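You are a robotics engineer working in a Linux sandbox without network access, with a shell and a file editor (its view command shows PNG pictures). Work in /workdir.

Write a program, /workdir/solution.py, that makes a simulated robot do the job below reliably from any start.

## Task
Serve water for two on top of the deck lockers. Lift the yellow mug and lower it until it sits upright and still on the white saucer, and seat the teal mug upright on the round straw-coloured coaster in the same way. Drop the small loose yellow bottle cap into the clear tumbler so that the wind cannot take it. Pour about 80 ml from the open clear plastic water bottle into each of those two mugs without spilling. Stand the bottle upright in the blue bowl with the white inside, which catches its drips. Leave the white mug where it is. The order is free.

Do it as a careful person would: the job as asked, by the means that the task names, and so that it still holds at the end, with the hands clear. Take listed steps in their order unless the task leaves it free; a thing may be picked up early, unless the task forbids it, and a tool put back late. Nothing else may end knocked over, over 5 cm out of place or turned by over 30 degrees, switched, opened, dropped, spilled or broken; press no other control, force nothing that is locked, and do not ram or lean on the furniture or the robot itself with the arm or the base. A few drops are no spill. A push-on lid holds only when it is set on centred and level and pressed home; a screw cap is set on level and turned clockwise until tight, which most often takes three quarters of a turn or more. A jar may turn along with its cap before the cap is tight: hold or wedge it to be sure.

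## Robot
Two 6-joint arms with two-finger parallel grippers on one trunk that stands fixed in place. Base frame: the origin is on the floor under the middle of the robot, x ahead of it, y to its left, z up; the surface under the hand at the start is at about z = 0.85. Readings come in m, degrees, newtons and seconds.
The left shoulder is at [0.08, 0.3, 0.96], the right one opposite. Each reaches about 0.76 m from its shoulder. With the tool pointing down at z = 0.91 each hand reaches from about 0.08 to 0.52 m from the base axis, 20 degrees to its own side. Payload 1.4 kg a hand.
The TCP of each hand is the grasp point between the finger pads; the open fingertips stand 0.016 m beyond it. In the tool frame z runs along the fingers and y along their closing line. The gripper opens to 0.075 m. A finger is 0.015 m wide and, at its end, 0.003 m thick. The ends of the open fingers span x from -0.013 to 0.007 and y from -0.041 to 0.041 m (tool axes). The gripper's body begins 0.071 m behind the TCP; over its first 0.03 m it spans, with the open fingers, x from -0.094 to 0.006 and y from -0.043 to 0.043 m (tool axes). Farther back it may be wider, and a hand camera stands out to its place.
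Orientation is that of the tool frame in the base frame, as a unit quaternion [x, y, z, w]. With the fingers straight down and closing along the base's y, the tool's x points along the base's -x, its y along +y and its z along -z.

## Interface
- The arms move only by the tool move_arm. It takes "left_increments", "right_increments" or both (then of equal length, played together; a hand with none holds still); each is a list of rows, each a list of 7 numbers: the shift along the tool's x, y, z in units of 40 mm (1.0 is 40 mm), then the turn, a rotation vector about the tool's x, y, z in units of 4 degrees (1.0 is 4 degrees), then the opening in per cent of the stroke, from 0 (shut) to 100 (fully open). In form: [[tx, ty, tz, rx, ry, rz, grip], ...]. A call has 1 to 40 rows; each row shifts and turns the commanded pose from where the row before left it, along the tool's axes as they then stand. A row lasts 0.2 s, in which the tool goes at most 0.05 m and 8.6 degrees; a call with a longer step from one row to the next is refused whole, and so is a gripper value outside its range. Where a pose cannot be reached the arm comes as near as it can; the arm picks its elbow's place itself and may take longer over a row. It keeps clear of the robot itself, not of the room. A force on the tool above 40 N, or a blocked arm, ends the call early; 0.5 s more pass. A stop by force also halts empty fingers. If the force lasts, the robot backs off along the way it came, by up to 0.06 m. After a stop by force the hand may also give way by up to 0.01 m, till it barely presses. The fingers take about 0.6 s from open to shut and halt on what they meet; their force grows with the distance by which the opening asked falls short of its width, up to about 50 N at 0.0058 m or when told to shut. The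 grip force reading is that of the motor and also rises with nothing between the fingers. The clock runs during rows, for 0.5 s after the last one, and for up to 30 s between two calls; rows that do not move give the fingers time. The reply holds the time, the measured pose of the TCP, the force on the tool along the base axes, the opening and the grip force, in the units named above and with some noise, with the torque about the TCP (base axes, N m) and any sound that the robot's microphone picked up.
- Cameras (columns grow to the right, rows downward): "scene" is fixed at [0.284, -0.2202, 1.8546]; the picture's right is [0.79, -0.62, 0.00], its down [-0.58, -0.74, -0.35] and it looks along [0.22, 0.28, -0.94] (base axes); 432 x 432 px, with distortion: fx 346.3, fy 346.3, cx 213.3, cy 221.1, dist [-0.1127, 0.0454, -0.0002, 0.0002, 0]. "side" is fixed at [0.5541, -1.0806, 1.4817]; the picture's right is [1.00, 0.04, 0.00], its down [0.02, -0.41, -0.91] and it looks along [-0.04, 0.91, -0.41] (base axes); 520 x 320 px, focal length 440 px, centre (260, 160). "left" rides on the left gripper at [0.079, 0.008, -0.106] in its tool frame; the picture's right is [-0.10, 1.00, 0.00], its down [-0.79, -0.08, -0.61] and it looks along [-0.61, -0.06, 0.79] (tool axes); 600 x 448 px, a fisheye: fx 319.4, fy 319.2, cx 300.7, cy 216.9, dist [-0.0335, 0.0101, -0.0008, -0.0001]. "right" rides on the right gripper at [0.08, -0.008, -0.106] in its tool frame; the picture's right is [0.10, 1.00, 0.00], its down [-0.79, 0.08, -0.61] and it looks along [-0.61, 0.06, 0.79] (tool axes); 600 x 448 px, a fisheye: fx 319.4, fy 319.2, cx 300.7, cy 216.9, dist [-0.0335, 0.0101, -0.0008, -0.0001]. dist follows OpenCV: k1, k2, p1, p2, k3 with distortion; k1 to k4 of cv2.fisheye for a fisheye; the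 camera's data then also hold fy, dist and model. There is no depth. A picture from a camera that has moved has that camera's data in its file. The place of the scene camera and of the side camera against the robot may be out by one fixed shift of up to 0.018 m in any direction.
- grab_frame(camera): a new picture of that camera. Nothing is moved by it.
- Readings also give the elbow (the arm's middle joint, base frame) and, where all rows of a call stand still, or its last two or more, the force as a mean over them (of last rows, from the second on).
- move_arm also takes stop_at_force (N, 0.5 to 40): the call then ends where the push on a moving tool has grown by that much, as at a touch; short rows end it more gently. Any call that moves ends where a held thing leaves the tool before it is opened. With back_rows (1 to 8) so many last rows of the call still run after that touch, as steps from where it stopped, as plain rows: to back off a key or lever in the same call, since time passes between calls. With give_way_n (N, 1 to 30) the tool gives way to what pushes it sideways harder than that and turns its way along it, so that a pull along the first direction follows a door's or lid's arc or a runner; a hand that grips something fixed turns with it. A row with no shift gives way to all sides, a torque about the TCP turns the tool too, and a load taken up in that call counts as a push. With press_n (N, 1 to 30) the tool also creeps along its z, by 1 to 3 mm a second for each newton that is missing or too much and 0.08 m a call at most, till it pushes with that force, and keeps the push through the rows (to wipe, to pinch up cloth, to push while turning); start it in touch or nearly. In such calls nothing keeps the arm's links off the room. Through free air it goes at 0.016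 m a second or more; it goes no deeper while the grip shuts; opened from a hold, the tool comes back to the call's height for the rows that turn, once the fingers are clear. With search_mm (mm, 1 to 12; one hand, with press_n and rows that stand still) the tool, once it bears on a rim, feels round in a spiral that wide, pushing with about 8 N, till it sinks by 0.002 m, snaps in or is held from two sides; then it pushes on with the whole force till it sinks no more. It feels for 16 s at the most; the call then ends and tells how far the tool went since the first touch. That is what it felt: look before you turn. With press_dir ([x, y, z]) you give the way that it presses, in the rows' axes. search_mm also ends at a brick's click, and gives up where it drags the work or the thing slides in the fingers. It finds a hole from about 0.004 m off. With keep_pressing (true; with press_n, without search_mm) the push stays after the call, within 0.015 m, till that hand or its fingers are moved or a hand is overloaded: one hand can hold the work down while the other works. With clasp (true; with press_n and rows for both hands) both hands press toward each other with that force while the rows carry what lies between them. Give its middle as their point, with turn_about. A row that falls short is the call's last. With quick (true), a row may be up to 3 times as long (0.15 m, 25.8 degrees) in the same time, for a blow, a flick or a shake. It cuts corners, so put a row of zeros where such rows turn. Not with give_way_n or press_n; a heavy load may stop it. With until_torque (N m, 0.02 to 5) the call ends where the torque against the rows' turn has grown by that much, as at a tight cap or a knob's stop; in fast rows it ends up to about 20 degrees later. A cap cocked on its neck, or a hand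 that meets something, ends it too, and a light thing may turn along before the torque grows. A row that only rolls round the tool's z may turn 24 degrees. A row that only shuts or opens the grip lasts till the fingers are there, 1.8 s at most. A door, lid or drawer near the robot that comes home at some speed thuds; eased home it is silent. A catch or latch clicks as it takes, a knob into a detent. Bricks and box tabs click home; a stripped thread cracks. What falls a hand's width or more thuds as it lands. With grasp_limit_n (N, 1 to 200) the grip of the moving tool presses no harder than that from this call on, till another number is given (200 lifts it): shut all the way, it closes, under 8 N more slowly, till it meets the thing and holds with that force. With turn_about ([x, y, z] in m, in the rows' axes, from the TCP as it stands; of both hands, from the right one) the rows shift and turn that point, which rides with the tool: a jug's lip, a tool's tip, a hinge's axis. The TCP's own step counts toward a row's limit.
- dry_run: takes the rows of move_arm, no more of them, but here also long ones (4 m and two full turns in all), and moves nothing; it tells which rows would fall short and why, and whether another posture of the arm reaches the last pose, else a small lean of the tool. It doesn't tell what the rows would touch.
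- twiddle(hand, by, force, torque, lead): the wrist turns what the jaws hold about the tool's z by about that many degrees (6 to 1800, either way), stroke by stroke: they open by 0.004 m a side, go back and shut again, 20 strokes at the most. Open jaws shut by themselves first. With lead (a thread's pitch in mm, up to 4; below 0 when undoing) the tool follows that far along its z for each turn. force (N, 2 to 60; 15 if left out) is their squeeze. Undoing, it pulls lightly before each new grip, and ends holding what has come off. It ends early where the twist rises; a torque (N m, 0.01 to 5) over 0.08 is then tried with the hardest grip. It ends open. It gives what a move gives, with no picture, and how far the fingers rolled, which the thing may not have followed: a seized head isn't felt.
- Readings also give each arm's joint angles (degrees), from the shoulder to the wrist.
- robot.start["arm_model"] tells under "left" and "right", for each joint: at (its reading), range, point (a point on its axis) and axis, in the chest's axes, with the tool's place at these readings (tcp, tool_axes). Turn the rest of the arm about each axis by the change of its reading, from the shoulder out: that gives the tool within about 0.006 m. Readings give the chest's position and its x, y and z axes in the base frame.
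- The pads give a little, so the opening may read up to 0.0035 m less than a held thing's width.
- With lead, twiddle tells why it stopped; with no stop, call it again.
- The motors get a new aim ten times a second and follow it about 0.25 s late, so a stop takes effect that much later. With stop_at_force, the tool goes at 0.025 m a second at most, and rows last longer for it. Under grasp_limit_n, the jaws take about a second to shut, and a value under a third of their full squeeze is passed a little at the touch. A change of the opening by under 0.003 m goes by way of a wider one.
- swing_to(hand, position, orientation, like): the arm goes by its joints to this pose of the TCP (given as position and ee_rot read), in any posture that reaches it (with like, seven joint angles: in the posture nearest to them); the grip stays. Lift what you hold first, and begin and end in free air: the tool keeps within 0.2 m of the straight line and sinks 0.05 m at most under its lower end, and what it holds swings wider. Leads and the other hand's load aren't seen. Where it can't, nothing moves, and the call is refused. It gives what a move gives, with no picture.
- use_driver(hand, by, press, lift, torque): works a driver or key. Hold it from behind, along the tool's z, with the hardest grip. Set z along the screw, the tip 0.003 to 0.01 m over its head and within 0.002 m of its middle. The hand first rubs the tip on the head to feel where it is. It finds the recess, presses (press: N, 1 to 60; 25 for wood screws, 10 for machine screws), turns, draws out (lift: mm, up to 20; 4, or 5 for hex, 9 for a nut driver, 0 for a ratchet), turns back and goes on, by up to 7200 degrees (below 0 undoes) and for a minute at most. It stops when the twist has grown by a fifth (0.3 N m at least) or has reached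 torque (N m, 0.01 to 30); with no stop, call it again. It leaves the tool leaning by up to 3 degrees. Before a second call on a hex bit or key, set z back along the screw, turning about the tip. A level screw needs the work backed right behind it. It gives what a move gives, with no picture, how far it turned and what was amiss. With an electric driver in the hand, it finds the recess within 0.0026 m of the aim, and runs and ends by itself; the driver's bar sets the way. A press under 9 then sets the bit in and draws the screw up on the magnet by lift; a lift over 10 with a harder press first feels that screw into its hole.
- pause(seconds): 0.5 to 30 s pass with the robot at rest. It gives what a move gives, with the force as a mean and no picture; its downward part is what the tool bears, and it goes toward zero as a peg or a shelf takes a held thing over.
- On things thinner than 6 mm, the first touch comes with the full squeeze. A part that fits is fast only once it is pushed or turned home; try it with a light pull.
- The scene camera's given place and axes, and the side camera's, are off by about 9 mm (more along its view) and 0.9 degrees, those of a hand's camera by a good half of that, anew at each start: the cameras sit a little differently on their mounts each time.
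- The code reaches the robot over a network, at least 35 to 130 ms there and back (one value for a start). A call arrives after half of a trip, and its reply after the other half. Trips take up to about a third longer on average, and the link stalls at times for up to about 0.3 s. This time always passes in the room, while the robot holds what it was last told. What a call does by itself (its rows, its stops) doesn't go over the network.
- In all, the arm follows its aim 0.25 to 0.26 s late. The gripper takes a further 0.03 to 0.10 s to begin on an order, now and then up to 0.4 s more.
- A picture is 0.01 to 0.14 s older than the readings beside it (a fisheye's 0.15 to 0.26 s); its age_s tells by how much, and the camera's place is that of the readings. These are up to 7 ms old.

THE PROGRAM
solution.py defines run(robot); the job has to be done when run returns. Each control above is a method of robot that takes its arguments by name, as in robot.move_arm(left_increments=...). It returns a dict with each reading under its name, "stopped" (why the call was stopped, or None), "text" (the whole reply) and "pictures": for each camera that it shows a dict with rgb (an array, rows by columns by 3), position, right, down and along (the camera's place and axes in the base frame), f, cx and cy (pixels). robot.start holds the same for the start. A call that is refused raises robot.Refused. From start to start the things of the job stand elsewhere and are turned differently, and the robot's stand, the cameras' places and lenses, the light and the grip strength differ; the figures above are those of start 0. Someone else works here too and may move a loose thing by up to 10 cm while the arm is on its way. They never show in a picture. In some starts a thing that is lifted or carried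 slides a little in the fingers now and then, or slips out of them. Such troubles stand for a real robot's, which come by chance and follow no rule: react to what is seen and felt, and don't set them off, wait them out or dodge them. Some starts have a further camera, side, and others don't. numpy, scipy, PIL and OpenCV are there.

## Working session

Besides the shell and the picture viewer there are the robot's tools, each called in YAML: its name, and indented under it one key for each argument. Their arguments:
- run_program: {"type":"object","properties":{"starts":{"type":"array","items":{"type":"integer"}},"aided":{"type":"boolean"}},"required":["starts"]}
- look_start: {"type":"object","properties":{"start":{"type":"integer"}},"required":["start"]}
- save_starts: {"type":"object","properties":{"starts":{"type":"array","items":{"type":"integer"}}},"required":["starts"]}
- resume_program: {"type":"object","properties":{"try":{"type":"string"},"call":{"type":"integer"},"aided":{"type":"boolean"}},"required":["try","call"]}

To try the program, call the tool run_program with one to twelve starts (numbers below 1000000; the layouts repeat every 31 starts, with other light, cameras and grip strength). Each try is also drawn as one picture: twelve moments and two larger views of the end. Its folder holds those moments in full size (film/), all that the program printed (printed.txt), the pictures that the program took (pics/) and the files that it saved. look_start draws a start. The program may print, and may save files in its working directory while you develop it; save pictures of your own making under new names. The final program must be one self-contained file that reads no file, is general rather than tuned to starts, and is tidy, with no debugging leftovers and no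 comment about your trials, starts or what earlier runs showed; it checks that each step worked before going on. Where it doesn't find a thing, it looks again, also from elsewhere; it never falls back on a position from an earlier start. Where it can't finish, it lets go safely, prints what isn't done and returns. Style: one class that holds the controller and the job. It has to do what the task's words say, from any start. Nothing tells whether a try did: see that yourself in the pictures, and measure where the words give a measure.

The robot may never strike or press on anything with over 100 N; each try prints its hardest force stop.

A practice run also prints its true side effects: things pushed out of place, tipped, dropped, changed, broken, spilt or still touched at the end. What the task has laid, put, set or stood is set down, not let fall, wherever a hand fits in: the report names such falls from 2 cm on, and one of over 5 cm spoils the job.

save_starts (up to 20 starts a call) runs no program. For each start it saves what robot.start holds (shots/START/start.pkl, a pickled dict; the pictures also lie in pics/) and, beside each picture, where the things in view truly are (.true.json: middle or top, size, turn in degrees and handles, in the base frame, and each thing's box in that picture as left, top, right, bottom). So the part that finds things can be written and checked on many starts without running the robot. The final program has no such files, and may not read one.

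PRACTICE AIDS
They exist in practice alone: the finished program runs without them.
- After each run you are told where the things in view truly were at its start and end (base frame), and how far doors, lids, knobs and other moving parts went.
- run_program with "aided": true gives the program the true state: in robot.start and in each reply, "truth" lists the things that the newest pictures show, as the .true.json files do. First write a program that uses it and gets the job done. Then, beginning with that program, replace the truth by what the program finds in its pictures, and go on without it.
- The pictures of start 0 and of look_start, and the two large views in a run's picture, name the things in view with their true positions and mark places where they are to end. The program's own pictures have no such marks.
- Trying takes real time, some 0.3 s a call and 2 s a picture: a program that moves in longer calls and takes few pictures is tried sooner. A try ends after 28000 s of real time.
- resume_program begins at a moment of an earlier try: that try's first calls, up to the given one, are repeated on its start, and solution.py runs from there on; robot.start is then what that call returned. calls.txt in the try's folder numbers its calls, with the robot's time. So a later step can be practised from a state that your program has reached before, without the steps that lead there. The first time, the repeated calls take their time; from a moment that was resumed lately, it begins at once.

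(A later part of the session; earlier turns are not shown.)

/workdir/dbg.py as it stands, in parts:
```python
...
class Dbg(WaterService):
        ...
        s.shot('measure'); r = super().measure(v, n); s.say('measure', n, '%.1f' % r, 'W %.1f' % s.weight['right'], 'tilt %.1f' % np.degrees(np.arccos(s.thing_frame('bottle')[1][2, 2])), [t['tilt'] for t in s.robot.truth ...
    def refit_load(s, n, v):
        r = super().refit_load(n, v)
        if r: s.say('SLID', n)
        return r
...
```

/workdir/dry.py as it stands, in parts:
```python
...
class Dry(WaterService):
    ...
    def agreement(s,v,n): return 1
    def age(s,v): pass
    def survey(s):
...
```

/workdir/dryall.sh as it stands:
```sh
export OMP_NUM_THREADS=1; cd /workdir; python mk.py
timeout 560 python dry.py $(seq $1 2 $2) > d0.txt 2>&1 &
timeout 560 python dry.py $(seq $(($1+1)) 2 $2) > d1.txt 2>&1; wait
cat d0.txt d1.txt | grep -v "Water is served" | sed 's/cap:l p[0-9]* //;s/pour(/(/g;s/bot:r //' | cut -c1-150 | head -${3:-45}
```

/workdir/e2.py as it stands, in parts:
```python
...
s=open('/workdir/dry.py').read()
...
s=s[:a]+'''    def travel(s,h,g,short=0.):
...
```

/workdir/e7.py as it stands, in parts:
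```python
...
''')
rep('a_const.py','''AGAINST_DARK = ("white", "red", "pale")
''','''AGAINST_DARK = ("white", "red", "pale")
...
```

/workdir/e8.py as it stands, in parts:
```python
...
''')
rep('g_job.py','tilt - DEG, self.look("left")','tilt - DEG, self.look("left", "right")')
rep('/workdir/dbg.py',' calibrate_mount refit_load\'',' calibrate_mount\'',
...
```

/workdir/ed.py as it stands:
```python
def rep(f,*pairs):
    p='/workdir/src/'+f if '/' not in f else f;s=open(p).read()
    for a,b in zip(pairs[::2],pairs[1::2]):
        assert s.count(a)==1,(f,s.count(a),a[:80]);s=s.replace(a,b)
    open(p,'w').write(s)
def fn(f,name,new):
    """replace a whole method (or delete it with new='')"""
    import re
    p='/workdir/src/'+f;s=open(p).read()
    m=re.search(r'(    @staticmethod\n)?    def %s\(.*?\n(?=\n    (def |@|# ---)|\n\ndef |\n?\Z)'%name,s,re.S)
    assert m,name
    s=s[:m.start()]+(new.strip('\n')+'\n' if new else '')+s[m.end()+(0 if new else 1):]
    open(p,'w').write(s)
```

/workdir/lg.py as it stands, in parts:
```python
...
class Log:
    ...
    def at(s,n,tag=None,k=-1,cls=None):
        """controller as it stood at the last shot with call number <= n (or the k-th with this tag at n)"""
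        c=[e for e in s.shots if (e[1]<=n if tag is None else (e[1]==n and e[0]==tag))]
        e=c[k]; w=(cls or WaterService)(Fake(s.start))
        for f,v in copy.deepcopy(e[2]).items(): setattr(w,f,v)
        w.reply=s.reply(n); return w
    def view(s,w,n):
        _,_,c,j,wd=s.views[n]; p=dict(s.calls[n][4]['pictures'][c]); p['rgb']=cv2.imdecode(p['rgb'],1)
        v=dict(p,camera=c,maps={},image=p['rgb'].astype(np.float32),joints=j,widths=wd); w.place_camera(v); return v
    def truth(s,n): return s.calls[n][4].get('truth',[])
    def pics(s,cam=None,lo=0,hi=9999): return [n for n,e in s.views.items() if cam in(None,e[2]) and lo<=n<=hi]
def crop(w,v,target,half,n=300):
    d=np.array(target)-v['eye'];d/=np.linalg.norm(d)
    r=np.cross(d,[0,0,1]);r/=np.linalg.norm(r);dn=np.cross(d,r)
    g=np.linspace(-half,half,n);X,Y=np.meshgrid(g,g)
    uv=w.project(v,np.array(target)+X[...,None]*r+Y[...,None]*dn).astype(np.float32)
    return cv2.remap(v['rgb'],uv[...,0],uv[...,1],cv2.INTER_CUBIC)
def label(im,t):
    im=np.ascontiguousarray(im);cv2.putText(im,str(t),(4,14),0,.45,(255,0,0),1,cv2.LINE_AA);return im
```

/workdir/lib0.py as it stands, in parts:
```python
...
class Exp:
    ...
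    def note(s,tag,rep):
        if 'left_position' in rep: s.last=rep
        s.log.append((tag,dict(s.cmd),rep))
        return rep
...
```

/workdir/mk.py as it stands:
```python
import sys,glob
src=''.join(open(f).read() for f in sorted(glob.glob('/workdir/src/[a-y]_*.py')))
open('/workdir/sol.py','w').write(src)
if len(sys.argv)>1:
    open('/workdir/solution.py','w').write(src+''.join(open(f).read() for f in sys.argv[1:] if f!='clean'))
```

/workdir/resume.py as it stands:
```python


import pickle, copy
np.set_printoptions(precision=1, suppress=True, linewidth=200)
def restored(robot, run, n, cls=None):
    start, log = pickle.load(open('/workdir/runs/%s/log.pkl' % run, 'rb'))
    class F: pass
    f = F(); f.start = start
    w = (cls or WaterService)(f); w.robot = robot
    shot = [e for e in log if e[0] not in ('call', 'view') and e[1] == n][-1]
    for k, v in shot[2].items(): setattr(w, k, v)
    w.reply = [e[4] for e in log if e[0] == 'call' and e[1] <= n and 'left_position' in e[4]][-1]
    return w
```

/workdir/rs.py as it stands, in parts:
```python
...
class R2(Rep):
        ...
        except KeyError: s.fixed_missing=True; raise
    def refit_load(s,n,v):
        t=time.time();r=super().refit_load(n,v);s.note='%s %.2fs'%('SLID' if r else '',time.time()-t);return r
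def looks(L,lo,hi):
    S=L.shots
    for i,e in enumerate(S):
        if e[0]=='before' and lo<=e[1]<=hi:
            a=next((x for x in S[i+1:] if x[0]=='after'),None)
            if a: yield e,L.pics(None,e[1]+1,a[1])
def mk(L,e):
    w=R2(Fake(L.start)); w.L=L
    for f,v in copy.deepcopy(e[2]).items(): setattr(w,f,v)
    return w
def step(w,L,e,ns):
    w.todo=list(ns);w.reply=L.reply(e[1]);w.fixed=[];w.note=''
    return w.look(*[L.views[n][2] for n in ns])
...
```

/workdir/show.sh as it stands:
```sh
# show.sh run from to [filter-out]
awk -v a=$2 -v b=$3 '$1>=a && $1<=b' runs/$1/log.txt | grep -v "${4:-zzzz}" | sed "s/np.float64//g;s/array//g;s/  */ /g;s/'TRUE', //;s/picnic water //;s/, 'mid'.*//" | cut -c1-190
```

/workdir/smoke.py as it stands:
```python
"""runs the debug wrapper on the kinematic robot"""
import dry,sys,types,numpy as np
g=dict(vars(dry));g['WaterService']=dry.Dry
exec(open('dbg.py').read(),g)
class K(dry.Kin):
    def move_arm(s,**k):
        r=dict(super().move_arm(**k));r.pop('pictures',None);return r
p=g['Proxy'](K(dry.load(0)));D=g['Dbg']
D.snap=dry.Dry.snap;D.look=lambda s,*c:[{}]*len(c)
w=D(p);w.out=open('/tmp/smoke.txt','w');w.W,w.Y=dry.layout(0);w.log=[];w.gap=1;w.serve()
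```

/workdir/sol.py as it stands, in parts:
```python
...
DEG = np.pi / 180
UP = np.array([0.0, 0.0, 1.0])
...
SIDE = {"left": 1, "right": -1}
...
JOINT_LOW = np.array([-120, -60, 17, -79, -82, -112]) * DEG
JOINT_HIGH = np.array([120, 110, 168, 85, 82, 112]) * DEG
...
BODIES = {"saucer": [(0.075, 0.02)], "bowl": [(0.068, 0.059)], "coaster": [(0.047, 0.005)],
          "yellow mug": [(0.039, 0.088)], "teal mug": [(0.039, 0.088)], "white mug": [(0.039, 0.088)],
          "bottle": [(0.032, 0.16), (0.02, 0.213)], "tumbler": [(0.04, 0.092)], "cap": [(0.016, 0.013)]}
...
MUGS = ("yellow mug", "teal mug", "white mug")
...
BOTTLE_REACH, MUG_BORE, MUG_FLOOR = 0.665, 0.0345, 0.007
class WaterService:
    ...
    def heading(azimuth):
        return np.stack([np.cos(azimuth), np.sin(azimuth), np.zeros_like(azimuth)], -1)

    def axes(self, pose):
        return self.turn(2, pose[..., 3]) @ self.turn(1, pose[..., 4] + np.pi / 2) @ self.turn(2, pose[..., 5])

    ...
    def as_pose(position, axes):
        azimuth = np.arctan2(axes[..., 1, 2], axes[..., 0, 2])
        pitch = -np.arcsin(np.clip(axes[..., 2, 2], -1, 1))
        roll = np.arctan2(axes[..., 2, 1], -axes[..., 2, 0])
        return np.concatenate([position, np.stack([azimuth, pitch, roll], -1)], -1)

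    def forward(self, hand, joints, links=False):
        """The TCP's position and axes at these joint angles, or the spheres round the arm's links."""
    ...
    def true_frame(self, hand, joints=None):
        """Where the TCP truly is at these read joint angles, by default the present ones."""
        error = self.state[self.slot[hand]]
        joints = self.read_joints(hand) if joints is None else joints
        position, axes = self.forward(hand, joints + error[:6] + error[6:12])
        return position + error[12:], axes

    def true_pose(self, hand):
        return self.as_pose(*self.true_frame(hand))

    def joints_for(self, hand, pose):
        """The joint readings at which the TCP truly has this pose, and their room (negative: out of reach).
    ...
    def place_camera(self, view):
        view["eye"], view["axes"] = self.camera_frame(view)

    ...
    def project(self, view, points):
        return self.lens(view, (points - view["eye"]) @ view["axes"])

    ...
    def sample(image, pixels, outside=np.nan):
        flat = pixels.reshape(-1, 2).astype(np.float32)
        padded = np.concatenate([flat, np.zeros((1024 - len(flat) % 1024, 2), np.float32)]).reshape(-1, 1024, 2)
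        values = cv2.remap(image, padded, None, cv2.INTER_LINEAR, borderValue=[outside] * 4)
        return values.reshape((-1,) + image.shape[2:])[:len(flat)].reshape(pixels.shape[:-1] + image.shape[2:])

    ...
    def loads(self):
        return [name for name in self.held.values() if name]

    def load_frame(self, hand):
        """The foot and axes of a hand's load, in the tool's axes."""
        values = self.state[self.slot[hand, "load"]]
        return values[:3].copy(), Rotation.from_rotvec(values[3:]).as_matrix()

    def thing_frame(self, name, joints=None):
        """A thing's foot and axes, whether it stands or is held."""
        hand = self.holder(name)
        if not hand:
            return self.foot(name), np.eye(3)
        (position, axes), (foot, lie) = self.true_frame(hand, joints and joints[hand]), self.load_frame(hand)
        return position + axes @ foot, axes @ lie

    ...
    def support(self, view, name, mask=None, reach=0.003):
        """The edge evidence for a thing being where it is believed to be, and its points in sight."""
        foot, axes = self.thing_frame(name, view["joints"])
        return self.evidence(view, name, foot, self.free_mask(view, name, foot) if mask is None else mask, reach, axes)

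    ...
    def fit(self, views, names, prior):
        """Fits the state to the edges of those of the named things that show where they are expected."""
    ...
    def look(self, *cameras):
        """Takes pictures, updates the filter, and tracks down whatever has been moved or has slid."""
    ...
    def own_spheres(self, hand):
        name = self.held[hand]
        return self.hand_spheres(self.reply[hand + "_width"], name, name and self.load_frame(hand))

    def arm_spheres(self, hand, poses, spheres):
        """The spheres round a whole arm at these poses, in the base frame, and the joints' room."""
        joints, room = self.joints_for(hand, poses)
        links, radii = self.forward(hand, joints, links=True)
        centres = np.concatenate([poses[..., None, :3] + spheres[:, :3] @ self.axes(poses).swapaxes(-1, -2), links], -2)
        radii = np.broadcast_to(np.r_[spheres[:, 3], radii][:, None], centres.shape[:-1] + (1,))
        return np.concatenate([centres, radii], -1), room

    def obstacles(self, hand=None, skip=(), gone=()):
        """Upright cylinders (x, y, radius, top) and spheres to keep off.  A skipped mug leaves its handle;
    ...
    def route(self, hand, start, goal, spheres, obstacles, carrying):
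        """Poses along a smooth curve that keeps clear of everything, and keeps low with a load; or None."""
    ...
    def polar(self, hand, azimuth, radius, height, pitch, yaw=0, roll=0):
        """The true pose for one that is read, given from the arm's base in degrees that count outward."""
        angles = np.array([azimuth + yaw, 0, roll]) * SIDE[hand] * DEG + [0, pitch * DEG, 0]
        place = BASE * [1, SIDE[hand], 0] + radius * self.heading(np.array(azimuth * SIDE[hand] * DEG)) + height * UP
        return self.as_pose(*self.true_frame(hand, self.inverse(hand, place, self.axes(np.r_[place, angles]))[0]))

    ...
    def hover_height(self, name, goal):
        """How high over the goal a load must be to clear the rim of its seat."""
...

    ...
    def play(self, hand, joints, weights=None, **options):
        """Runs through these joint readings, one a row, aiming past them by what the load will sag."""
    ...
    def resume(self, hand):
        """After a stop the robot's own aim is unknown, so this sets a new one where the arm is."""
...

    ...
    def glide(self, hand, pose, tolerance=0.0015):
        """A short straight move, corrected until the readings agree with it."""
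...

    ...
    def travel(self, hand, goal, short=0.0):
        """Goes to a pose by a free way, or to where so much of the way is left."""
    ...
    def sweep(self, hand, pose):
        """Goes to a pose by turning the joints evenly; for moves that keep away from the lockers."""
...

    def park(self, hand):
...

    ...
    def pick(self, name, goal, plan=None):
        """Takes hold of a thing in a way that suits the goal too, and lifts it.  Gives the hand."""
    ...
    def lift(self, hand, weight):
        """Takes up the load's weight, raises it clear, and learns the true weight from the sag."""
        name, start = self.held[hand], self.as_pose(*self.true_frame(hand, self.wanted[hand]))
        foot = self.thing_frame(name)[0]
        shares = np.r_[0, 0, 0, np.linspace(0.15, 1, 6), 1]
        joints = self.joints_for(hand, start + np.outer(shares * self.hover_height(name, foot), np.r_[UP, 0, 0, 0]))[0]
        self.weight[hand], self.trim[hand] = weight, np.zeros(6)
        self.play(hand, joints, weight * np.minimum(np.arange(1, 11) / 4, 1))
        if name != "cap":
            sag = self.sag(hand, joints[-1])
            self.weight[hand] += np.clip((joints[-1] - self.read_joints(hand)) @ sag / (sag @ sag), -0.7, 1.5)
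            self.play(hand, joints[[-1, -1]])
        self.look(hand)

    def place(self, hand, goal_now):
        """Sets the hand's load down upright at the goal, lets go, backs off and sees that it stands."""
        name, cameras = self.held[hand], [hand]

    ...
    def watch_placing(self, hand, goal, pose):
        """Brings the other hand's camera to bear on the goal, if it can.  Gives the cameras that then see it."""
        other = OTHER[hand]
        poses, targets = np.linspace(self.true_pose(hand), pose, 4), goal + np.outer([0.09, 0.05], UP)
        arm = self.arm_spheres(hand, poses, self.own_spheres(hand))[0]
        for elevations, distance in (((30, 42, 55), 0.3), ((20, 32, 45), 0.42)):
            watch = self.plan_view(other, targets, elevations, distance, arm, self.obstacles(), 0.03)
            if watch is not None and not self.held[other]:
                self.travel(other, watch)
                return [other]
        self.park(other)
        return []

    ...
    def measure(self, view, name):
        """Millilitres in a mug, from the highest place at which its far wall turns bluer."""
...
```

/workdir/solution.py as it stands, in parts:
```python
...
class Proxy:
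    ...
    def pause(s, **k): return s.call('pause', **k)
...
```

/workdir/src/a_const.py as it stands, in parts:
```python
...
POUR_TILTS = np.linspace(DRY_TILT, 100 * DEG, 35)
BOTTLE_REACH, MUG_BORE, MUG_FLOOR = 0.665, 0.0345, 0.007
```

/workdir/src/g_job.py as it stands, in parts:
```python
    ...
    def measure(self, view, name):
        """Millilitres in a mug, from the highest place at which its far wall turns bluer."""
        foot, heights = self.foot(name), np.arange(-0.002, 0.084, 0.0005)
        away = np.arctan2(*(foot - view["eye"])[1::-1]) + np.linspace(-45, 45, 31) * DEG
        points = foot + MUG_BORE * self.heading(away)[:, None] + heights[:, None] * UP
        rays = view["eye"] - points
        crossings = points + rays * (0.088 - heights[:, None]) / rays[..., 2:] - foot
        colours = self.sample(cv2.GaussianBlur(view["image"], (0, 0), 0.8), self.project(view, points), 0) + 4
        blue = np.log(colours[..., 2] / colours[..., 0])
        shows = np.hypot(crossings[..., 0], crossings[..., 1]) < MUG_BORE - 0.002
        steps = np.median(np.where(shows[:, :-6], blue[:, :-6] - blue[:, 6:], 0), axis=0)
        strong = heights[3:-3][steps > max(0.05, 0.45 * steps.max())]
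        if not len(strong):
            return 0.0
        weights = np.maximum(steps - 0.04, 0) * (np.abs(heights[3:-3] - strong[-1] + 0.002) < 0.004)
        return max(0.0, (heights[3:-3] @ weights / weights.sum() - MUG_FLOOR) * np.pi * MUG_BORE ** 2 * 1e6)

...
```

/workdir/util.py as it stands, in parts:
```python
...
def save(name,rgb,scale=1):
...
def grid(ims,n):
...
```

```bash
cd /workdir && sed -i 's/def refit_load(s,n,v):/def refit_load(s,n,v,*a):/;s/super().refit_load(n,v);s.note=/super().refit_load(n,v,*a);s.note+=str(a and round(a[0],3) or "")+/' rs.py && sed -i 's/def refit_load(s, n, v):/def refit_load(s, n, v, *a):/;s/super().refit_load(n, v)/super().refit_load(n, v, *a)/;s/if r: s.say(.SLID., n)/if r or a: s.say("SLID" if r else "NOSLIDE", n, *a)/' dbg.py && export OMP_NUM_THREADS=1 && python rs.py 015_start48 145 260 | cut -c1-170
```

```text
147 ri [131.7   2.3  17.6] [ -0.4 -10. ] tilt 1.2/0 err [ 2.4 -3.1  1.1] [58]  0.10s0.044SLID 0.19s
150 scri [131.8   1.5  17.3] [ 0.2 -9.9] tilt 0.9/2 err [ 3.1 -2.4  1.4] [35, 50]  0.31s
154 leri [132.4   1.   14.5] [ 0.3 -9.2] tilt 3.3/3 err [-0.1 -5.2  1.9] [77, 47]  0.37s
161 rilescsi [132.7   1.8  13.9] [-0.1 -9.1] tilt 64.5/65 err [ 0.3 -3.9 -0.6] [41, 0, 74, 0]  0.72s
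169 rilescsi [132.5   1.6  12.4] [-0.1 -8.6] tilt 65.8/66 err [ 0.6 -4.  -0.2] [39, 0, 75, 0]  0.73s
178 leriscsi [132.5   1.9  13.1] [-0.3 -8.8] tilt 65.2/66 err [ 0.8 -4.  -0.6] [0, 40, 71, 0]  0.59s
184 leriscsi [132.4   1.9  13.4] [-0.3 -8.9] tilt 65.2/66 err [ 0.8 -3.9 -0.3] [0, 41, 73, 0]  0.66s
190 leriscsi [132.5   2.1  14.3] [-0.4 -9.2] tilt 65.0/66 err [ 0.1 -4.  -0.1] [0, 42, 73, 0]  0.49s
196 leriscsi [132.3   2.   14. ] [-0.4 -9.1] tilt 64.9/66 err [ 0.3 -3.9 -1. ] [0, 42, 74, 0]  0.63s
203 rilescsi [132.3   2.2  14.3] [-0.5 -9.4] tilt 64.7/66 err [ 0.3 -4.4 -0.6] [42, 0, 73, 0]  0.61s
211 rilescsi [132.7   2.6  15.6] [-0.6 -9.6] tilt 68.2/69 err [ 0.4 -3.9 -1. ] [45, 0, 76, 0]  0.42s
218 leriscsi [132.1   2.4  14.6] [-0.5 -9.3] tilt 68.3/69 err [ 0.2 -4.  -1.6] [0, 40, 77, 0]  0.46s
224 leriscsi [132.4   2.   14.7] [-0.5 -9.1] tilt 67.8/68 err [ 0.8 -4.5 -0.5] [0, 45, 77, 0]  0.41s
230 leriscsi [132.5   2.1  15.1] [-0.5 -9.5] tilt 67.8/69 err [ 0.4 -4.9 -1.8] [0, 39, 78, 0]  0.38s
236 rilescsi [132.2   1.6  16.1] [-0.3 -9.8] tilt 67.3/68 err [ 0.3 -4.7 -2.7] [42, 0, 78, 0]  0.40s
242 rilescsi [131.8   1.9  15.9] [-0.5 -9.7] tilt 68.5/70 err [ 0.8 -3.7 -1.2] [46, 0, 76, 0]  0.44s
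250 leri [131.5   0.3  20.8] [ -0.2 -10.1] tilt 73.4/74 err [ 4.5 -5.1 -1.6] [0, 53] SLID 0.20s
256 leriscsi [131.9   1.1  17.9] [ -0.7 -10.2] tilt 72.8/74 err [ 1.  -5.  -2.1] [0, 49, 84, 0]  0.65s
262 rilescsi [131.7   1.   17.4] [ -0.5 -10.2] tilt 72.5/74 err [-0.1 -4.1 -1.3] [37, 0, 85, 0]  0.73s
```

```bash
cd /workdir && cat > rs2.py <<'EOF'
"""continuous replay of every carry; prints worst errors and wide refits"""
from rs import *
for run in sys.argv[1:]:
    L=Log(run);w=None;out=[];worst=None
    for e,ns in looks(L,0,9999):
        if w is None or w.held!=e[2]['held']:
            if worst: out.append('%s@%d %.0fmm %.0fdeg'%tuple(worst))
            w=mk(L,e);worst=None
        if not [n for n in w.loads() if n!='cap']: continue
        V=step(w,L,e,ns)
        for h,n in w.held.items():
            if n:
                f,A=w.thing_frame(n);c=f+A[:,2]*BODIES[n][-1][1]/2
                T=[t for k in ns for t in L.truth(k) if 'tilt' in t and t['name'][-3:]==n[-3:]]
                if not T: continue
                t=min(T,key=lambda t:np.linalg.norm(t['centre']-c))
                if np.linalg.norm(t['centre']-c)>.06: continue
                dz=abs(c[2]-t['centre'][2])*1000;dt=abs(np.degrees(np.arccos(A[2,2]))-t['tilt'])
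                worst=[n[:3],ns[-1],max(dz,worst[2] if worst else 0),max(dt,worst[3] if worst else 0)]
                if w.note.count('s')>1: out.append('[%d %s %s]'%(ns[-1],n[:3],w.note.split('s')[1]))
    print(run,' '.join(out),flush=True)
EOF
export OMP_NUM_THREADS=1; (python rs2.py 015_start{32,39,52} > a0.txt 2>&1 &) ; python rs2.py 011_start{0,12,24,1} > a1.txt 2>&1; sleep 15; cat a0.txt a1.txt | cut -c1-700
```

```text
015_start32 yel@78 1mm 2deg [225 bot 0.004 0.64] bot@231 6mm 1deg tea@296 5mm 4deg yel@353 2mm 1deg
015_start39 yel@73 1mm 2deg bot@209 3mm 5deg tea@249 1mm 2deg yel@299 1mm 1deg
011_start0 tea@73 1mm 1deg yel@111 2mm 2deg bot@211 2mm 2deg yel@248 1mm 1deg
011_start12 tea@83 2mm 2deg yel@127 4mm 4deg bot@264 4mm 2deg yel@318 7mm 12deg
011_start24 tea@75 2mm 1deg yel@110 2mm 1deg bot@227 3mm 2deg yel@278 1mm 1deg
011_start1 yel@83 2mm 2deg bot@217 3mm 2deg [328 tea 0.002 0.71]
```

```bash
cd /workdir && bash show.sh 015_start32 255 300 'settle\|plan_\|-> \[' | cut -c1-180; grep -n -B6 -A3 '!!' runs/015_start32/log.txt | cut -c1-170 | head -24
```

```text
255 525.2 grip right 0.0 7
256 527.5 -> width 0.0108 56.9 err [1.3 0.2 4.5] None
256 527.5 lift right 3.2530192810509453
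259 531.1 look right yel86 tea70
259 531.1 load teal mug foot [514.2 20.9 14.1] tilt [-3.5 -4.6] inhand [80.5 32.8 33.3] [-52.1 2.2 -23.7] W 4.1 w 9.3 ('mug', [0.521, -0.003, 0.906], 'tilt', 6, [0.856, 0.956]
259 531.1 place right .
259 531.1 travel left [ 640.2 25.8 1053. -36.8 27.2 -115.8]
260 538.5 travel right [ 741.5 -119.3 969.8 13.8 21.4 2.4]
263 544.0 look right yel67 tea81
263 544.0 look scene bow95 sau99 coa89 whi96 tum99 yel73 tea58
263 544.0 load teal mug foot [ 699.4 -121.9 83.4] tilt [-5.8 -5. ] inhand [79.2 33.4 36.2] [-50.7 0.9 -26.7] W 4.1 w 9.5 ('mug', [0.69, -0.151, 0.979], 'tilt', 5, [0.929, 1.028]
263 544.0 travel right [ 740.1 -118.3 972.5 15.8 21.8 1. ]
268 549.0 locate bottle False [ 486.1 -287.9 856.7] [ 486.1 -287.9 856.7]
268 549.0 look right tea35
268 549.0 look scene bow94 sau99 whi96 tum99 yel70 bot-4 tea44
268 549.0 look left tum98 yel89 tea67
268 549.0 look side bow92 sau99 coa75 whi84 yel79 bot39 tea69
268 549.0 load teal mug foot [721.1 -96.5 37. ] tilt [-3.8 0.7] inhand [80.3 31.7 31.4] [-51. 1.7 -26. ] W 4.1 w 9.0 ('mug', [0.71, -0.114, 0.93], 'tilt', 4, [0.882, 0.978]
276 559.6 locate bottle False [ 485.9 -287.8 856.7] [ 485.9 -287.8 856.7]
276 559.6 look right tea69
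276 559.6 look scene bow94 sau99 whi97 tum99 yel71 bot-4 tea60
276 559.6 look left tum98 yel88 tea63
276 559.6 look side bow92 sau99 coa69 whi85 yel79 bot38 tea73
276 559.6 load teal mug foot [734.7 -86.7 37.6] tilt [-5.2 -0.5] inhand [79. 30.5 30.7] [-51.5 2.2 -25.1] W 3.8 w 8.9 ('mug', [0.715, -0.105, 0.917], 'tilt', 5, [0.867, 0.966]
284 569.4 locate bottle False [ 485.7 -287.7 856.6] [ 485.7 -287.7 856.6]
284 569.4 look right tea45
284 569.4 look scene bow94 sau99 whi97 tum99 yel70 bot-3 tea60
284 569.4 look left tum98 yel88 tea72
284 569.4 look side bow93 sau99 coa76 whi84 yel79 bot39 tea71
284 569.4 load teal mug foot [733.1 -83.5 45.9] tilt [-6.1 -0.7] inhand [78.5 30. 30.9] [-51.2 2.6 -25.5] W 3.6 w 8.9 ('mug', [0.718, -0.1, 0.937], 'tilt', 6, [0.886, 0.989]
296 582.6 locate bottle False [ 485.7 -287.7 856.5] [ 485.7 -287.7 856.5]
296 582.6 look right tea9
296 582.6 look scene bow94 sau99 whi97 tum99 yel70 bot-3 tea52
296 582.6 look left tum98 yel89 tea62
296 582.6 look side bow92 sau99 coa67 whi85 yel78 bot37 tea74
296 582.6 load teal mug foot [730.5 -84.7 15.7] tilt [-5. -0.1] inhand [79.9 29.6 30.8] [-50.9 3. -26.2] W 3.4 w 8.8 ('mug', [0.716, -0.101, 0.908], 'tilt', 5, [0.858, 0.958]
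300 591.8 lower right [ 740.2 -117.6 940. 5.8 22.7 3.3]
448-327 638.4   plan_placing left [697.6  96.6 856. ]
449-327 638.4     -> [array([-19.7,   1.5]), np.float64(0.02259315550327301)]
450-327 638.4   travel right [ 655.9  -63.7 1146.4   49.6    4.3  115.1]
451-328 645.4   plan_placing left [697.6  96.6 856. ]
452-328 645.4     -> [array([-19.7,   1.5]), np.float64(0.02259315550327301)]
453-328 645.4   travel left [713.2 128.4 976.1 -19.7  33.1  -2.4]
454:328 645.4    !! RuntimeError('the left arm has no free way')
455:328 645.4   !! RuntimeError('the left arm has no free way')
456:328 645.4  !! RuntimeError('the left arm has no free way')
457-328 645.4 recover
458-328 645.4  travel right [ 230.4 -561.3 1107.7  -51.1   56.5    8.4]
459-329 651.5  survey
```

```bash
cd /workdir && cat > e.py <<'EOF'
from ed import *
rep('g_job.py','''        name, start = self.held[hand], self.as_pose(*self.true_frame(hand, self.wanted[hand]))
        foot = self.thing_frame(name)[0]
        shares = np.r_[0, 0, 0, np.linspace(0.15, 1, 6), 1]
        joints = self.joints_for(hand, start + np.outer(shares * self.hover_height(name, foot), np.r_[UP, 0, 0, 0]))[0]
''','''        name, start = self.held[hand], self.as_pose(*self.true_frame(hand, self.wanted[hand]))
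        foot, upward = self.thing_frame(name)[0], np.r_[UP, 0, 0, 0]
        rise, shares = self.hover_height(name, foot), np.r_[0, 0, 0, np.linspace(0.15, 1, 6), 1]
        joints = self.joints_for(hand, start + np.outer(shares * rise, upward))[0]
''','''            self.play(hand, joints[[-1, -1]])
        self.look(hand)
''','''            self.play(hand, joints[[-1, -1]])
        self.look(hand)
        lacking = foot[2] + rise - self.thing_frame(name)[0][2]
        if lacking > 0.008:
            self.glide(hand, self.true_pose(hand) + lacking * upward, 0.005)
''','''        poses, targets = np.linspace(self.true_pose(hand), pose, 4), goal + np.outer([0.09, 0.05], UP)
        arm = self.arm_spheres(hand, poses, self.own_spheres(hand))[0]
''','''        way = self.route(hand, self.true_pose(hand), pose, self.own_spheres(hand), self.obstacles(), True)
        if way is None:
            raise RuntimeError(f"the {hand} arm has no free way")
        arm = self.arm_spheres(hand, way[np.linspace(0, len(way) - 1, 6).astype(int)], self.own_spheres(hand))[0]
        targets = goal + np.outer([0.09, 0.05], UP)
''')
EOF
python e.py; python mk.py; cat > x3.py <<'EOF'
def run(robot):
    w = restored(robot, RUN, CALL)
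    print(w.water)
    for hand in SIDE: w.park(hand)
    hand = w.pick(MUG, w.foot(MUG))
    p = w.true_pose(hand)
    goal = w.polar(hand, 0, 0.27, 1.05, np.degrees(p[4]))
    w.travel(hand, goal)
    load = w.load_frame(hand)
    P = goal + np.c_[w.random.normal(0, .03, (4000, 3)), w.random.uniform(-1.2, 1.2, (4000, 2)), w.random.uniform(-2, 2, 4000)]
    J, room = w.joints_for(hand, P)
    up = (w.axes(P) @ load[1])[:, 2, 2]
    cost = np.abs(J - w.wanted[hand]).max(-1) + 10 * (room < 0.03) + 10 * (up > -0.4) + 10 * (P[:, 0] > 0.36)
    w.sweep(hand, P[cost.argmin()]); print('up', up[cost.argmin()], cost.min())
    robot.pause(seconds=6)
EOF
for s in 32 39 52; do grep -h measure runs/015_start$s/log.txt | awk '{printf "%s:%s ",substr($4,1,1),$6}'; tail -1 runs/015_start$s/calls.txt | cut -c1-80; tail -1 runs/015_start$s/log.txt | cut -c1-40; done
mkx(){ (cat sol.py resume.py; echo "RUN, CALL, MUG = '$1', $2, '$3'"; cat x3.py) > solution.py; }; mkx 015_start52 394 "teal mug"
```

```text
t:0.0 t:0.0 t:0.0 t:0.0 t:14.7 t:42.4 t:73.6 t:76.8 y:0.0 y:17.1 y:51.0 y:76.3 368 723.5 s grab_frame
368 723.3 look side bow93 sau99 coa58 wh
t:0.0 t:0.0 t:0.0 t:0.0 t:24.0 t:55.7 t:73.1 t:75.2 y:0.0 y:36.7 y:76.1 308 612.8 s grab_frame
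308 612.5 look side bow80 sau99 coa85 wh
t:3.6 t:4.3 t:0.8 t:0.0 t:3.1 t:21.9 t:62.3 t:63.9 t:90.8 y:27.2 y:61.0 y:75.5 394 811.3 s grab_frame
394 811.0 look side bow96 sau99 coa83 tu
```

resume_program:
  try: "015_start52"
  call: 394
  aided: true

```text
start 52: the program ran to its end; ended at 857 s after 27 calls; force stops 0; side effects: mug is still touched; picture: runs/017_start52/film.png
truly, at the start (base frame, m): mug middle [0.589, 0.073, 0.894], turned 179.0 degrees; woven coaster middle [0.707, -0.053, 0.852], turned 45.0 degrees; lid middle [0.517, 0.37, 0.856], turned 0.0 degrees; deck tumbler middle [0.52, 0.214, 0.896], turned -103.0 degrees; mug middle [0.782, 0.339, 0.894], turned -8.0 degrees; saucer middle [0.667, 0.2, 0.86], turned 0.0 degrees; picnic water bottle middle [0.56, -0.08, 0.956], turned 45.0 degrees; bowl middle [0.588, -0.274, 0.879], turned -59.0 degrees; mug middle [0.786, -0.32, 0.894], turned 0.0 degrees; deck cloth middle [0.681, -0.571, 0.853]; towel locker door middle [0.469, 0.305, 0.47], turned to 0.0 degrees (shut 0.0, open 95.0); game locker door middle [0.469, -0.145, 0.47], turned to 0.0 degrees (shut 0.0, open 95.0)
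truly, at the end (base frame, m): mug middle [0.311, -0.246, 0.995], turned 155.0 degrees; woven coaster middle [0.712, -0.054, 0.852], turned 47.0 degrees; lid middle [0.522, 0.214, 0.868], turned -19.0 degrees; deck tumbler middle [0.52, 0.214, 0.896], turned -103.0 degrees; mug middle [0.68, 0.191, 0.9], turned -29.0 degrees; saucer middle [0.667, 0.2, 0.86], turned 0.0 degrees; picnic water bottle middle [0.589, -0.274, 0.963], turned 23.0 degrees; bowl middle [0.588, -0.274, 0.879], turned -59.0 degrees
truly, parts that move: towel locker door turns from 0 (shut) to 95 (open) degrees: 0 at the start, 0 to 0 on the way, 0 at the end; game locker door turns from 0 (shut) to 95 (open) degrees: 0 at the start, 0 to 0 on the way, 0 at the end
{'teal mug': np.float64(90.77315039350067), 'yellow mug': np.float64(75.47257717990821)}
up 0.9856535003933272 10.152832569077663
```

```bash
cd /workdir && cat > x3.py <<'EOF'
def run(robot):
    w = restored(robot, RUN, CALL)
    print(w.water)
    for hand in SIDE: w.park(hand)
    hand = w.pick(MUG, w.foot(MUG))
    p = w.true_pose(hand)
    w.travel(hand, w.polar(hand, 0, 0.27, 1.1, np.degrees(p[4])))
    load = w.load_frame(hand)
    J = w.random.uniform(JOINT_LOW, JOINT_HIGH, (20000, 6)); J[:, :3] = w.wanted[hand][:3] + w.random.normal(0, .15, (20000, 3)); J = J.clip(JOINT_LOW, JOINT_HIGH)
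    P, A = w.forward(hand, J); up = (A @ load[1])[:, 2, 2]
    cost = np.abs(J - w.wanted[hand]).sum(-1) + 10 * np.maximum(up + .35, 0) + 50 * np.maximum(P[:, 0] - 0.38, 0) + 50 * np.maximum(1 - P[:, 2], 0)
    k = cost.argmin(); w.play(hand, np.linspace(w.wanted[hand], J[k], 25)); print('up', up[k], P[k])
    robot.pause(seconds=6)
EOF
cat > mkx.sh <<'EOF'
(cat sol.py resume.py; echo "RUN, CALL, MUG = '$1', $2, '$3'"; cat x3.py) > solution.py
EOF
bash mkx.sh 015_start52 394 "teal mug"
```

```text
(no output)
```

resume_program:
  try: "015_start52"
  call: 394
  aided: true

```text
start 52: the program ran to its end; ended at 857 s after 23 calls; force stops 0; side effects: mug tipped; spilled 80 ml or g; mug is still touched; something was spilt; picture: runs/018_start52/film.png
truly, at the start (base frame, m): mug middle [0.589, 0.073, 0.894], turned 179.0 degrees; woven coaster middle [0.707, -0.053, 0.852], turned 45.0 degrees; lid middle [0.517, 0.37, 0.856], turned 0.0 degrees; deck tumbler middle [0.52, 0.214, 0.896], turned -103.0 degrees; mug middle [0.782, 0.339, 0.894], turned -8.0 degrees; saucer middle [0.667, 0.2, 0.86], turned 0.0 degrees; picnic water bottle middle [0.56, -0.08, 0.956], turned 45.0 degrees; bowl middle [0.588, -0.274, 0.879], turned -59.0 degrees; mug middle [0.786, -0.32, 0.894], turned 0.0 degrees; deck cloth middle [0.681, -0.571, 0.853]; towel locker door middle [0.469, 0.305, 0.47], turned to 0.0 degrees (shut 0.0, open 95.0); game locker door middle [0.469, -0.145, 0.47], turned to 0.0 degrees (shut 0.0, open 95.0)
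truly, at the end (base frame, m): mug middle [0.184, -0.256, 1.5], turned 50.0 degrees; woven coaster middle [0.712, -0.052, 0.852], turned 45.0 degrees; lid middle [0.522, 0.214, 0.868], turned -19.0 degrees; deck tumbler middle [0.52, 0.214, 0.896], turned -103.0 degrees; mug middle [0.68, 0.191, 0.9], turned -29.0 degrees; saucer middle [0.667, 0.2, 0.86], turned 0.0 degrees; picnic water bottle middle [0.589, -0.274, 0.963], turned 23.0 degrees; bowl middle [0.588, -0.274, 0.879], turned -59.0 degrees
truly, parts that move: towel locker door turns from 0 (shut) to 95 (open) degrees: 0 at the start, 0 to 0 on the way, 0 at the end; game locker door turns from 0 (shut) to 95 (open) degrees: 0 at the start, 0 to 0 on the way, 0 at the end
{'teal mug': np.float64(90.77315039350067), 'yellow mug': np.float64(75.47257717990821)}
up -0.3683903084210634 [ 0.2 -0.3  1.5]
```

```bash
cd /workdir && bash mkx.sh 015_start52 394 "yellow mug"
```

```text
(no output)
```

resume_program:
  try: "015_start52"
  call: 394
  aided: true

```text
start 52: the program ran to its end; ended at 853 s after 20 calls; force stops 0; side effects: mug tipped; spilled 82 ml or g; mug is still touched; something was spilt; picture: runs/019_start52/film.png
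truly, at the start (base frame, m): mug middle [0.589, 0.073, 0.894], turned 179.0 degrees; woven coaster middle [0.707, -0.053, 0.852], turned 45.0 degrees; lid middle [0.517, 0.37, 0.856], turned 0.0 degrees; deck tumbler middle [0.52, 0.214, 0.896], turned -103.0 degrees; mug middle [0.782, 0.339, 0.894], turned -8.0 degrees; saucer middle [0.667, 0.2, 0.86], turned 0.0 degrees; picnic water bottle middle [0.56, -0.08, 0.956], turned 45.0 degrees; bowl middle [0.588, -0.274, 0.879], turned -59.0 degrees; mug middle [0.786, -0.32, 0.894], turned 0.0 degrees; deck cloth middle [0.681, -0.571, 0.853]; towel locker door middle [0.469, 0.305, 0.47], turned to 0.0 degrees (shut 0.0, open 95.0); game locker door middle [0.469, -0.145, 0.47], turned to 0.0 degrees (shut 0.0, open 95.0)
truly, at the end (base frame, m): mug middle [0.696, -0.049, 0.899], turned 162.0 degrees; woven coaster middle [0.711, -0.051, 0.852], turned 45.0 degrees; lid middle [0.522, 0.214, 0.868], turned -19.0 degrees; deck tumbler middle [0.52, 0.214, 0.896], turned -103.0 degrees; mug middle [0.233, 0.257, 1.583], turned -173.0 degrees; saucer middle [0.667, 0.2, 0.86], turned 0.0 degrees; picnic water bottle middle [0.589, -0.274, 0.963], turned 23.0 degrees; bowl middle [0.588, -0.274, 0.879], turned -59.0 degrees
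truly, parts that move: towel locker door turns from 0 (shut) to 95 (open) degrees: 0 at the start, 0 to 0 on the way, 0 at the end; game locker door turns from 0 (shut) to 95 (open) degrees: 0 at the start, 0 to 0 on the way, 0 at the end
{'teal mug': np.float64(90.77315039350067), 'yellow mug': np.float64(75.47257717990821)}
up -0.4362014748393624 [0.2 0.3 1.5]
```

```bash
cd /workdir; cat t14.py
```

```text
from lg import *
import sys
exec(open('t12.py').read().split('ims=[]')[0])
L=Log(sys.argv[1]);name=sys.argv[2]+' mug';ims=[]
ns=[e[1] for e in L.shots if e[0]=='measure'][int(sys.argv[3]):int(sys.argv[4])]
for n in ns:
    w=L.at(n,'measure');m=max(L.pics('left',n-3,n));v=L.view(w,m)
    h,s,c=prof(w,v,name)
    print(n,w.foot(name)*1000,'%.1f'%w.measure(v,name),[(float(round(h[k]*1000,1)),round(float(s[k]),2)) for k in range(1,len(s)-1) if s[k]>.025 and s[k]==s[max(0,k-6):k+7].max()],[(t['centre'],t['tilt']) for t in L.truth(m) if 'bottle' in t['name']])
    ims.append(label(crop(w,v,w.foot(name)+.075*UP,.075,280),n))
save('a.png',grid(ims,4))
```

```bash
cd /workdir && cat t12.py | head -20; cat > lv.py <<'EOF'
"""lv.py run/n/name ...: crop with rim fit + unrolled far wall"""
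from lg import *
def wall(w,v,name,span=70):
    foot=w.foot(name);h=np.arange(0.09,-0.004,-0.0004)
    away=np.arctan2(*(foot-v['eye'])[1::-1])+np.linspace(span,-span,200)*DEG
    P=foot+MUG_BORE*w.heading(away)[None]+h[:,None,None]*UP
    return w.sample(v['image'],w.project(v,P),0),h
if __name__=='__main__':
  ims=[];Ls={}
  for a in sys.argv[1:]:
    r,k=a.split('/');L=Ls.get(r) or Ls.setdefault(r,Log(r));e=[e for e in L.shots if e[0]=='measure'][int(k)];n=e[1]
    w=L.at(n,'measure');m=max(L.pics('left',n-3,n));v=L.view(w,m)
    name=min(MUGS[:2],key=lambda q:np.linalg.norm((w.foot(q)-w.thing_frame('bottle')[0]-.21*w.thing_frame('bottle')[1][:,2])[:2]))
    ml=w.measure(v,name);c=w.foot(name)+.08*UP;size=310;half=.052
    im=np.ascontiguousarray(crop(w,v,c,half,size));d=c-v['eye'];D=np.linalg.norm(d);d/=D;rr=np.cross(d,[0,0,1]);rr/=np.linalg.norm(rr);dn=np.cross(d,rr)
    lev=MUG_FLOOR+ml/1e6/np.pi/MUG_BORE**2;away=np.arctan2(d[1],d[0])
    for rad,z,A,col in((.0346,.0864,np.arange(0,6.28,.2),(255,0,0)),(MUG_BORE,lev,away+np.arange(-1,1.01,.25),(0,0,255))):
        for q in w.foot(name)+rad*w.heading(A)+z*UP-v['eye']:
            q=q*D/(q@d);cv2.circle(im,(int((q@rr/half+1)*size/2),int((q@dn/half+1)*size/2)),1,col,-1)
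    ims.append(label(im,'%s %.0f el%.0f D%.0f'%(a[4:],ml,np.degrees(np.arcsin(-d[2])),D*1000)))
  save('a.png',grid(ims,4))
EOF
python lv.py 015_start52/{5,6,7,8,9,10,11} 015_start32/7 015_start32/11 015_start39/6 015_start39/7 015_start39/10
```

```text
from lg import *
def prof(w,view,name):
    foot, heights = w.foot(name), np.arange(-0.002, 0.084, 0.0005)
    away = np.arctan2(*(foot - view["eye"])[1::-1]) + np.linspace(-45, 45, 31) * DEG
    points = foot + MUG_BORE * w.heading(away)[:, None] + heights[:, None] * UP
    rays = view["eye"] - points
    crossings = points + rays * (0.088 - heights[:, None]) / rays[..., 2:] - foot
    colours = w.sample(cv2.GaussianBlur(view["image"], (0, 0), 0.8), w.project(view, points), 0) + 4
    blue = np.log(colours[..., 2] / colours[..., 0])
    shows = np.hypot(crossings[..., 0], crossings[..., 1]) < MUG_BORE - 0.002
    steps = np.median(np.where(shows[:, :-6], blue[:, :-6] - blue[:, 6:], 0), axis=0)
    return heights[3:-3],steps,colours-4
ims=[]
for r in sorted(glob.glob('runs/00[89]_start*')):
    try: L=Log(r[5:])
    except Exception as e: continue
    tags=[(e[0],e[1]) for e in L.shots]
    for i,(t,n) in enumerate(tags):
        if t=='measure' and tags[i-1]==('after',n):
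            try: w=L.at(n,'measure')
```

View /workdir/v/a.png

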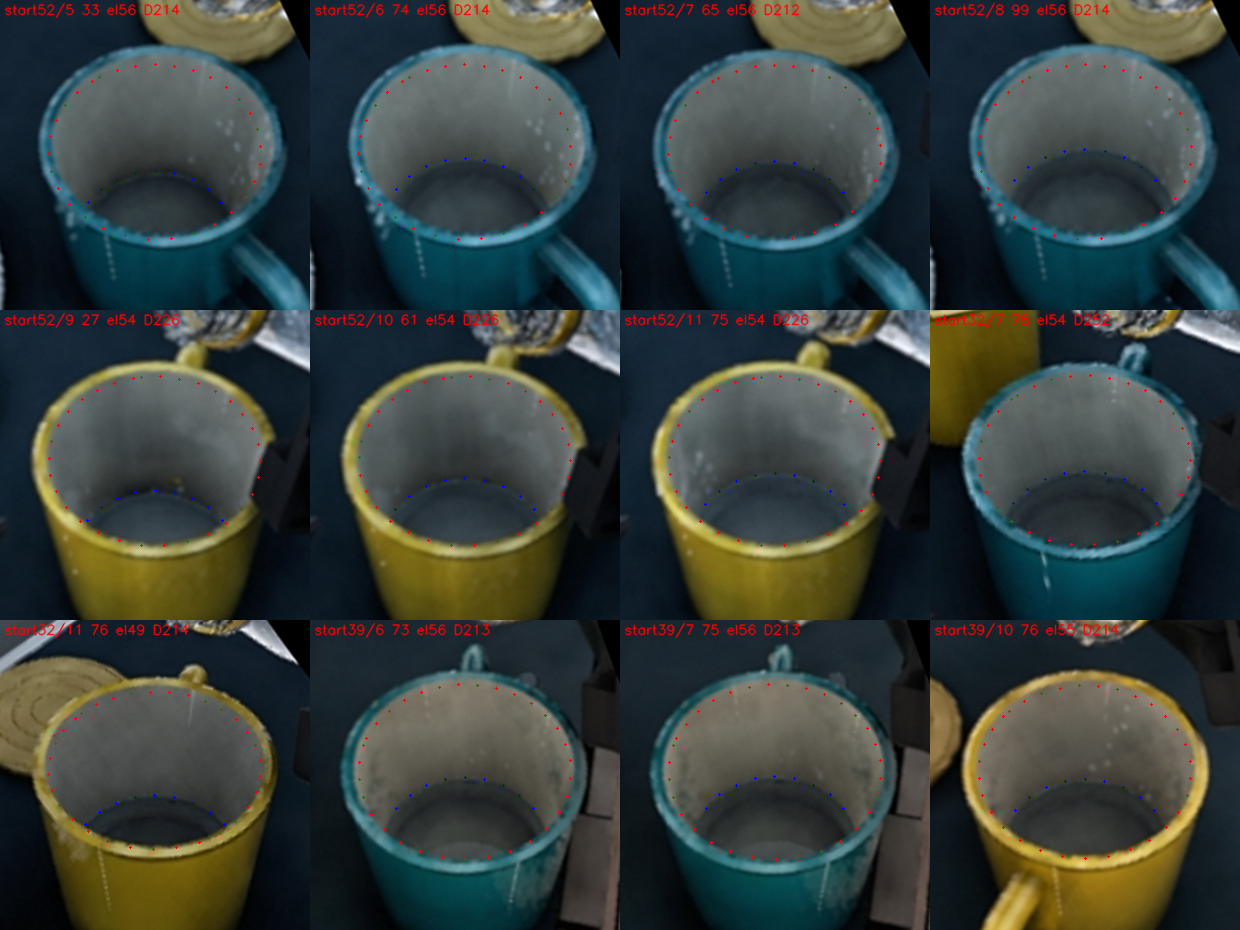

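```bash
cd /workdir && cat > lv2.py <<'EOF'
from lg import *
def local(w,v,name,shift=.004,turn=1.0):
    b=w.state.copy(),w.covariance.copy()
    sl=w.slot[name];w.covariance[sl,sl]+=np.eye(3)*shift**2
    a=w.slot[v['camera']].start;i=np.arange(a+9,a+12);w.covariance[i,i]+=(turn*DEG)**2
    w.fit([v],[name],b[0].copy());r=w.measure(v,name)
    w.state,w.covariance=b;w.place_camera(v);return r
if __name__=='__main__':
  for run in sys.argv[1:]:
    L=Log(run);end=L.shots[-1][2]['water']
    for name in ('teal mug','yellow mug'):
        out=[];ms=[e for e in L.shots if e[0]=='measure']
        for i,e in enumerate(L.shots):
            if e[0]!='after' or name not in e[2]['known']: continue
            nx=L.shots[i+1];fin=e[2]['water'][name]==end[name]
            if nx[0]=='measure':
                later=[x for x in L.shots[i+2:i+6] if x[0]!='measure']
                fin=fin or later and later[0][2]['water'][name]==end[name]
            if not fin or end[name]<60: continue
            b=[x for x in L.shots[:i] if x[0]=='before'][-1]
            for m in L.pics(None,b[1]+1,e[1]):
                if L.views[m][2] not in SIDE: continue
                w=L.at(e[1],'after',0);v=L.view(w,m);d=v['eye']-w.foot(name)-.07*UP;D=np.linalg.norm(d);el=np.degrees(np.arcsin(d[2]/D))
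                t,c=w.support(v,name)
                if el>46 and D<.36 and c>55 and len(out)<9: out.append('%d%s(%.0f) %.0f/%.0f/%.0f'%(m,v['camera'][0],el,w.measure(v,name),local(w,v,name,.004,0),local(w,v,name,.004,2)))
        print(run[4:],name[0],'live %.0f:'%end[name],'  '.join(out),flush=True)
EOF
export OMP_NUM_THREADS=1; python lv2.py 015_start{32,39,52,48} 011_start{0,12,24,1} | cut -c1-220
```

```text
start32 t live 77: 171l(55) 78/79/78
start32 y live 76: 214l(50) 76/76/76  267l(61) 76/77/77  275l(61) 74/77/77  283l(61) 76/78/78  295l(61) 78/78/77  306l(61) 75/77/77
start39 t live 75: 148l(58) 75/76/76  157l(61) 75/76/73  162l(61) 76/76/75  167l(61) 76/76/74  176l(61) 79/77/75  182l(61) 78/76/76  188l(61) 78/77/76
start39 y live 76: 188l(56) 76/76/76  240r(64) 76/76/74  249r(64) 76/76/74  259r(64) 78/77/74
start52 t live 91: 155l(57) 99/85/84
start52 y live 75: 324l(55) 75/74/74
start48 t live 75: 356l(55) 75/73/72
start48 y live 3: 
start0 t live 84: 172l(51) 84/84/84  203l(55) 85/87/86  211l(55) 85/86/86  218l(56) 83/84/84
start0 y live 86: 193l(56) 86/85/86
start12 t live 77: 208l(57) 77/77/77
start12 y live 77: 246l(56) 77/76/75
start24 t live 88: 175l(54) 88/88/89
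start24 y live 83: 210l(56) 83/83/83
start1 t live 79: 147l(56) 79/79/77
start1 y live 88: 173l(56) 88/88/88  307l(66) 79/77/77  315l(66) 79/78/77  320l(66) 79/79/77
```

```bash
cd /workdir && cat > e.py <<'EOF'
from ed import *
rep('g_job.py','''        """Millilitres in a mug, from the highest place at which its far wall turns bluer."""
        foot, heights = self.foot(name), np.arange(-0.002, 0.084, 0.0005)
''','''        """Millilitres in a mug, from the highest place at which its far wall turns bluer.  For this the mug is
        fitted to the one picture alone."""
        view, slot, before = dict(view), self.slot[name], (self.state.copy(), self.covariance.copy())
        self.covariance[slot, slot] += 0.004 ** 2 * np.eye(3)
        self.fit([view], [name], before[0])
        foot, heights = self.foot(name), np.arange(-0.002, 0.084, 0.0005)
        self.state, self.covariance = before
''')
rep('a_const.py','0.665, 0.0345, 0.007','0.665, 0.0345, 0.006')
EOF
python e.py; grep -n "def " smoke.py | head; sed -i 's/    def age(s,v): pass/    def age(s,v): pass\n    def check_bottle(s,v=()): pass/' dry.py; bash dryall.sh 0 15 20; python mk.py dbg.py && OMP_NUM_THREADS=1 python smoke.py 2>&1 | tail -3
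```

```text
6:    def move_arm(s,**k):
0 yel:l p60 @0.55,0.06 p14 tea:r p39 yel:l p38 gap 21 sim 293 cpu 8
2 tea:r p33 yel:l p61 p14 gap 20 sim 270 cpu 7
4 yel:l p54 @0.58,0.07 p14 tea:r p17 yel:l p30 ^72 ^72 gap 18 sim 301 cpu 9
6 yel:l p50 @0.62,0.13 p14 tea:r p16 yel:l p38 gap 21 sim 288 cpu 8
8 yel:l p58 @0.56,0.05 p14 tea:l p25 ^116 ^99 yel:l p58 gap 19 sim 295 cpu 9
10 tea:r p27 yel:l p24 @0.55,0.04 p14 yel:l p29 gap 19 sim 334 cpu 11
12 tea:r p29 yel:l p48 @0.54,0.04 p14 yel:l p16 gap 19 sim 319 cpu 11
14 yel:l p27 @0.63,0.06 p14 tea:r p22 yel:l p31 ^72 ^72 gap 18 sim 315 cpu 11
1 yel:l p25 @0.63,-0.04 p14 tea:r p18 yel:l p26 gap 20 sim 311 cpu 13
3 tea:l p15 yel:l p62 @0.52,0.04 p14 yel:l p43 gap 20 sim 301 cpu 10
5 yel:l p40 @0.59,0.02 p14 tea:r p33 yel:l p27 ^77 ^79 gap 19 sim 318 cpu 8
7 yel:l p31 @0.62,0.02 p14 tea:r p20 yel:l p39 gap 17 sim 296 cpu 10
9 yel:l p30 @0.67,0.04 p14 tea:r p15 yel:l p32 gap 21 sim 319 cpu 11
11 tea:r p23 yel:l p49 @0.52,0.03 p14 yel:l p52 gap 21 sim 295 cpu 8
13 tea:r p33 ^63 yel:l p62 @0.52,0.03 p14 yel:l p36 gap 18 sim 314 cpu 9
15 tea:l p26 yel:l p62 @0.54,0.06 p14 yel:l p62 gap 20 sim 294 cpu 9
Water is served.
```

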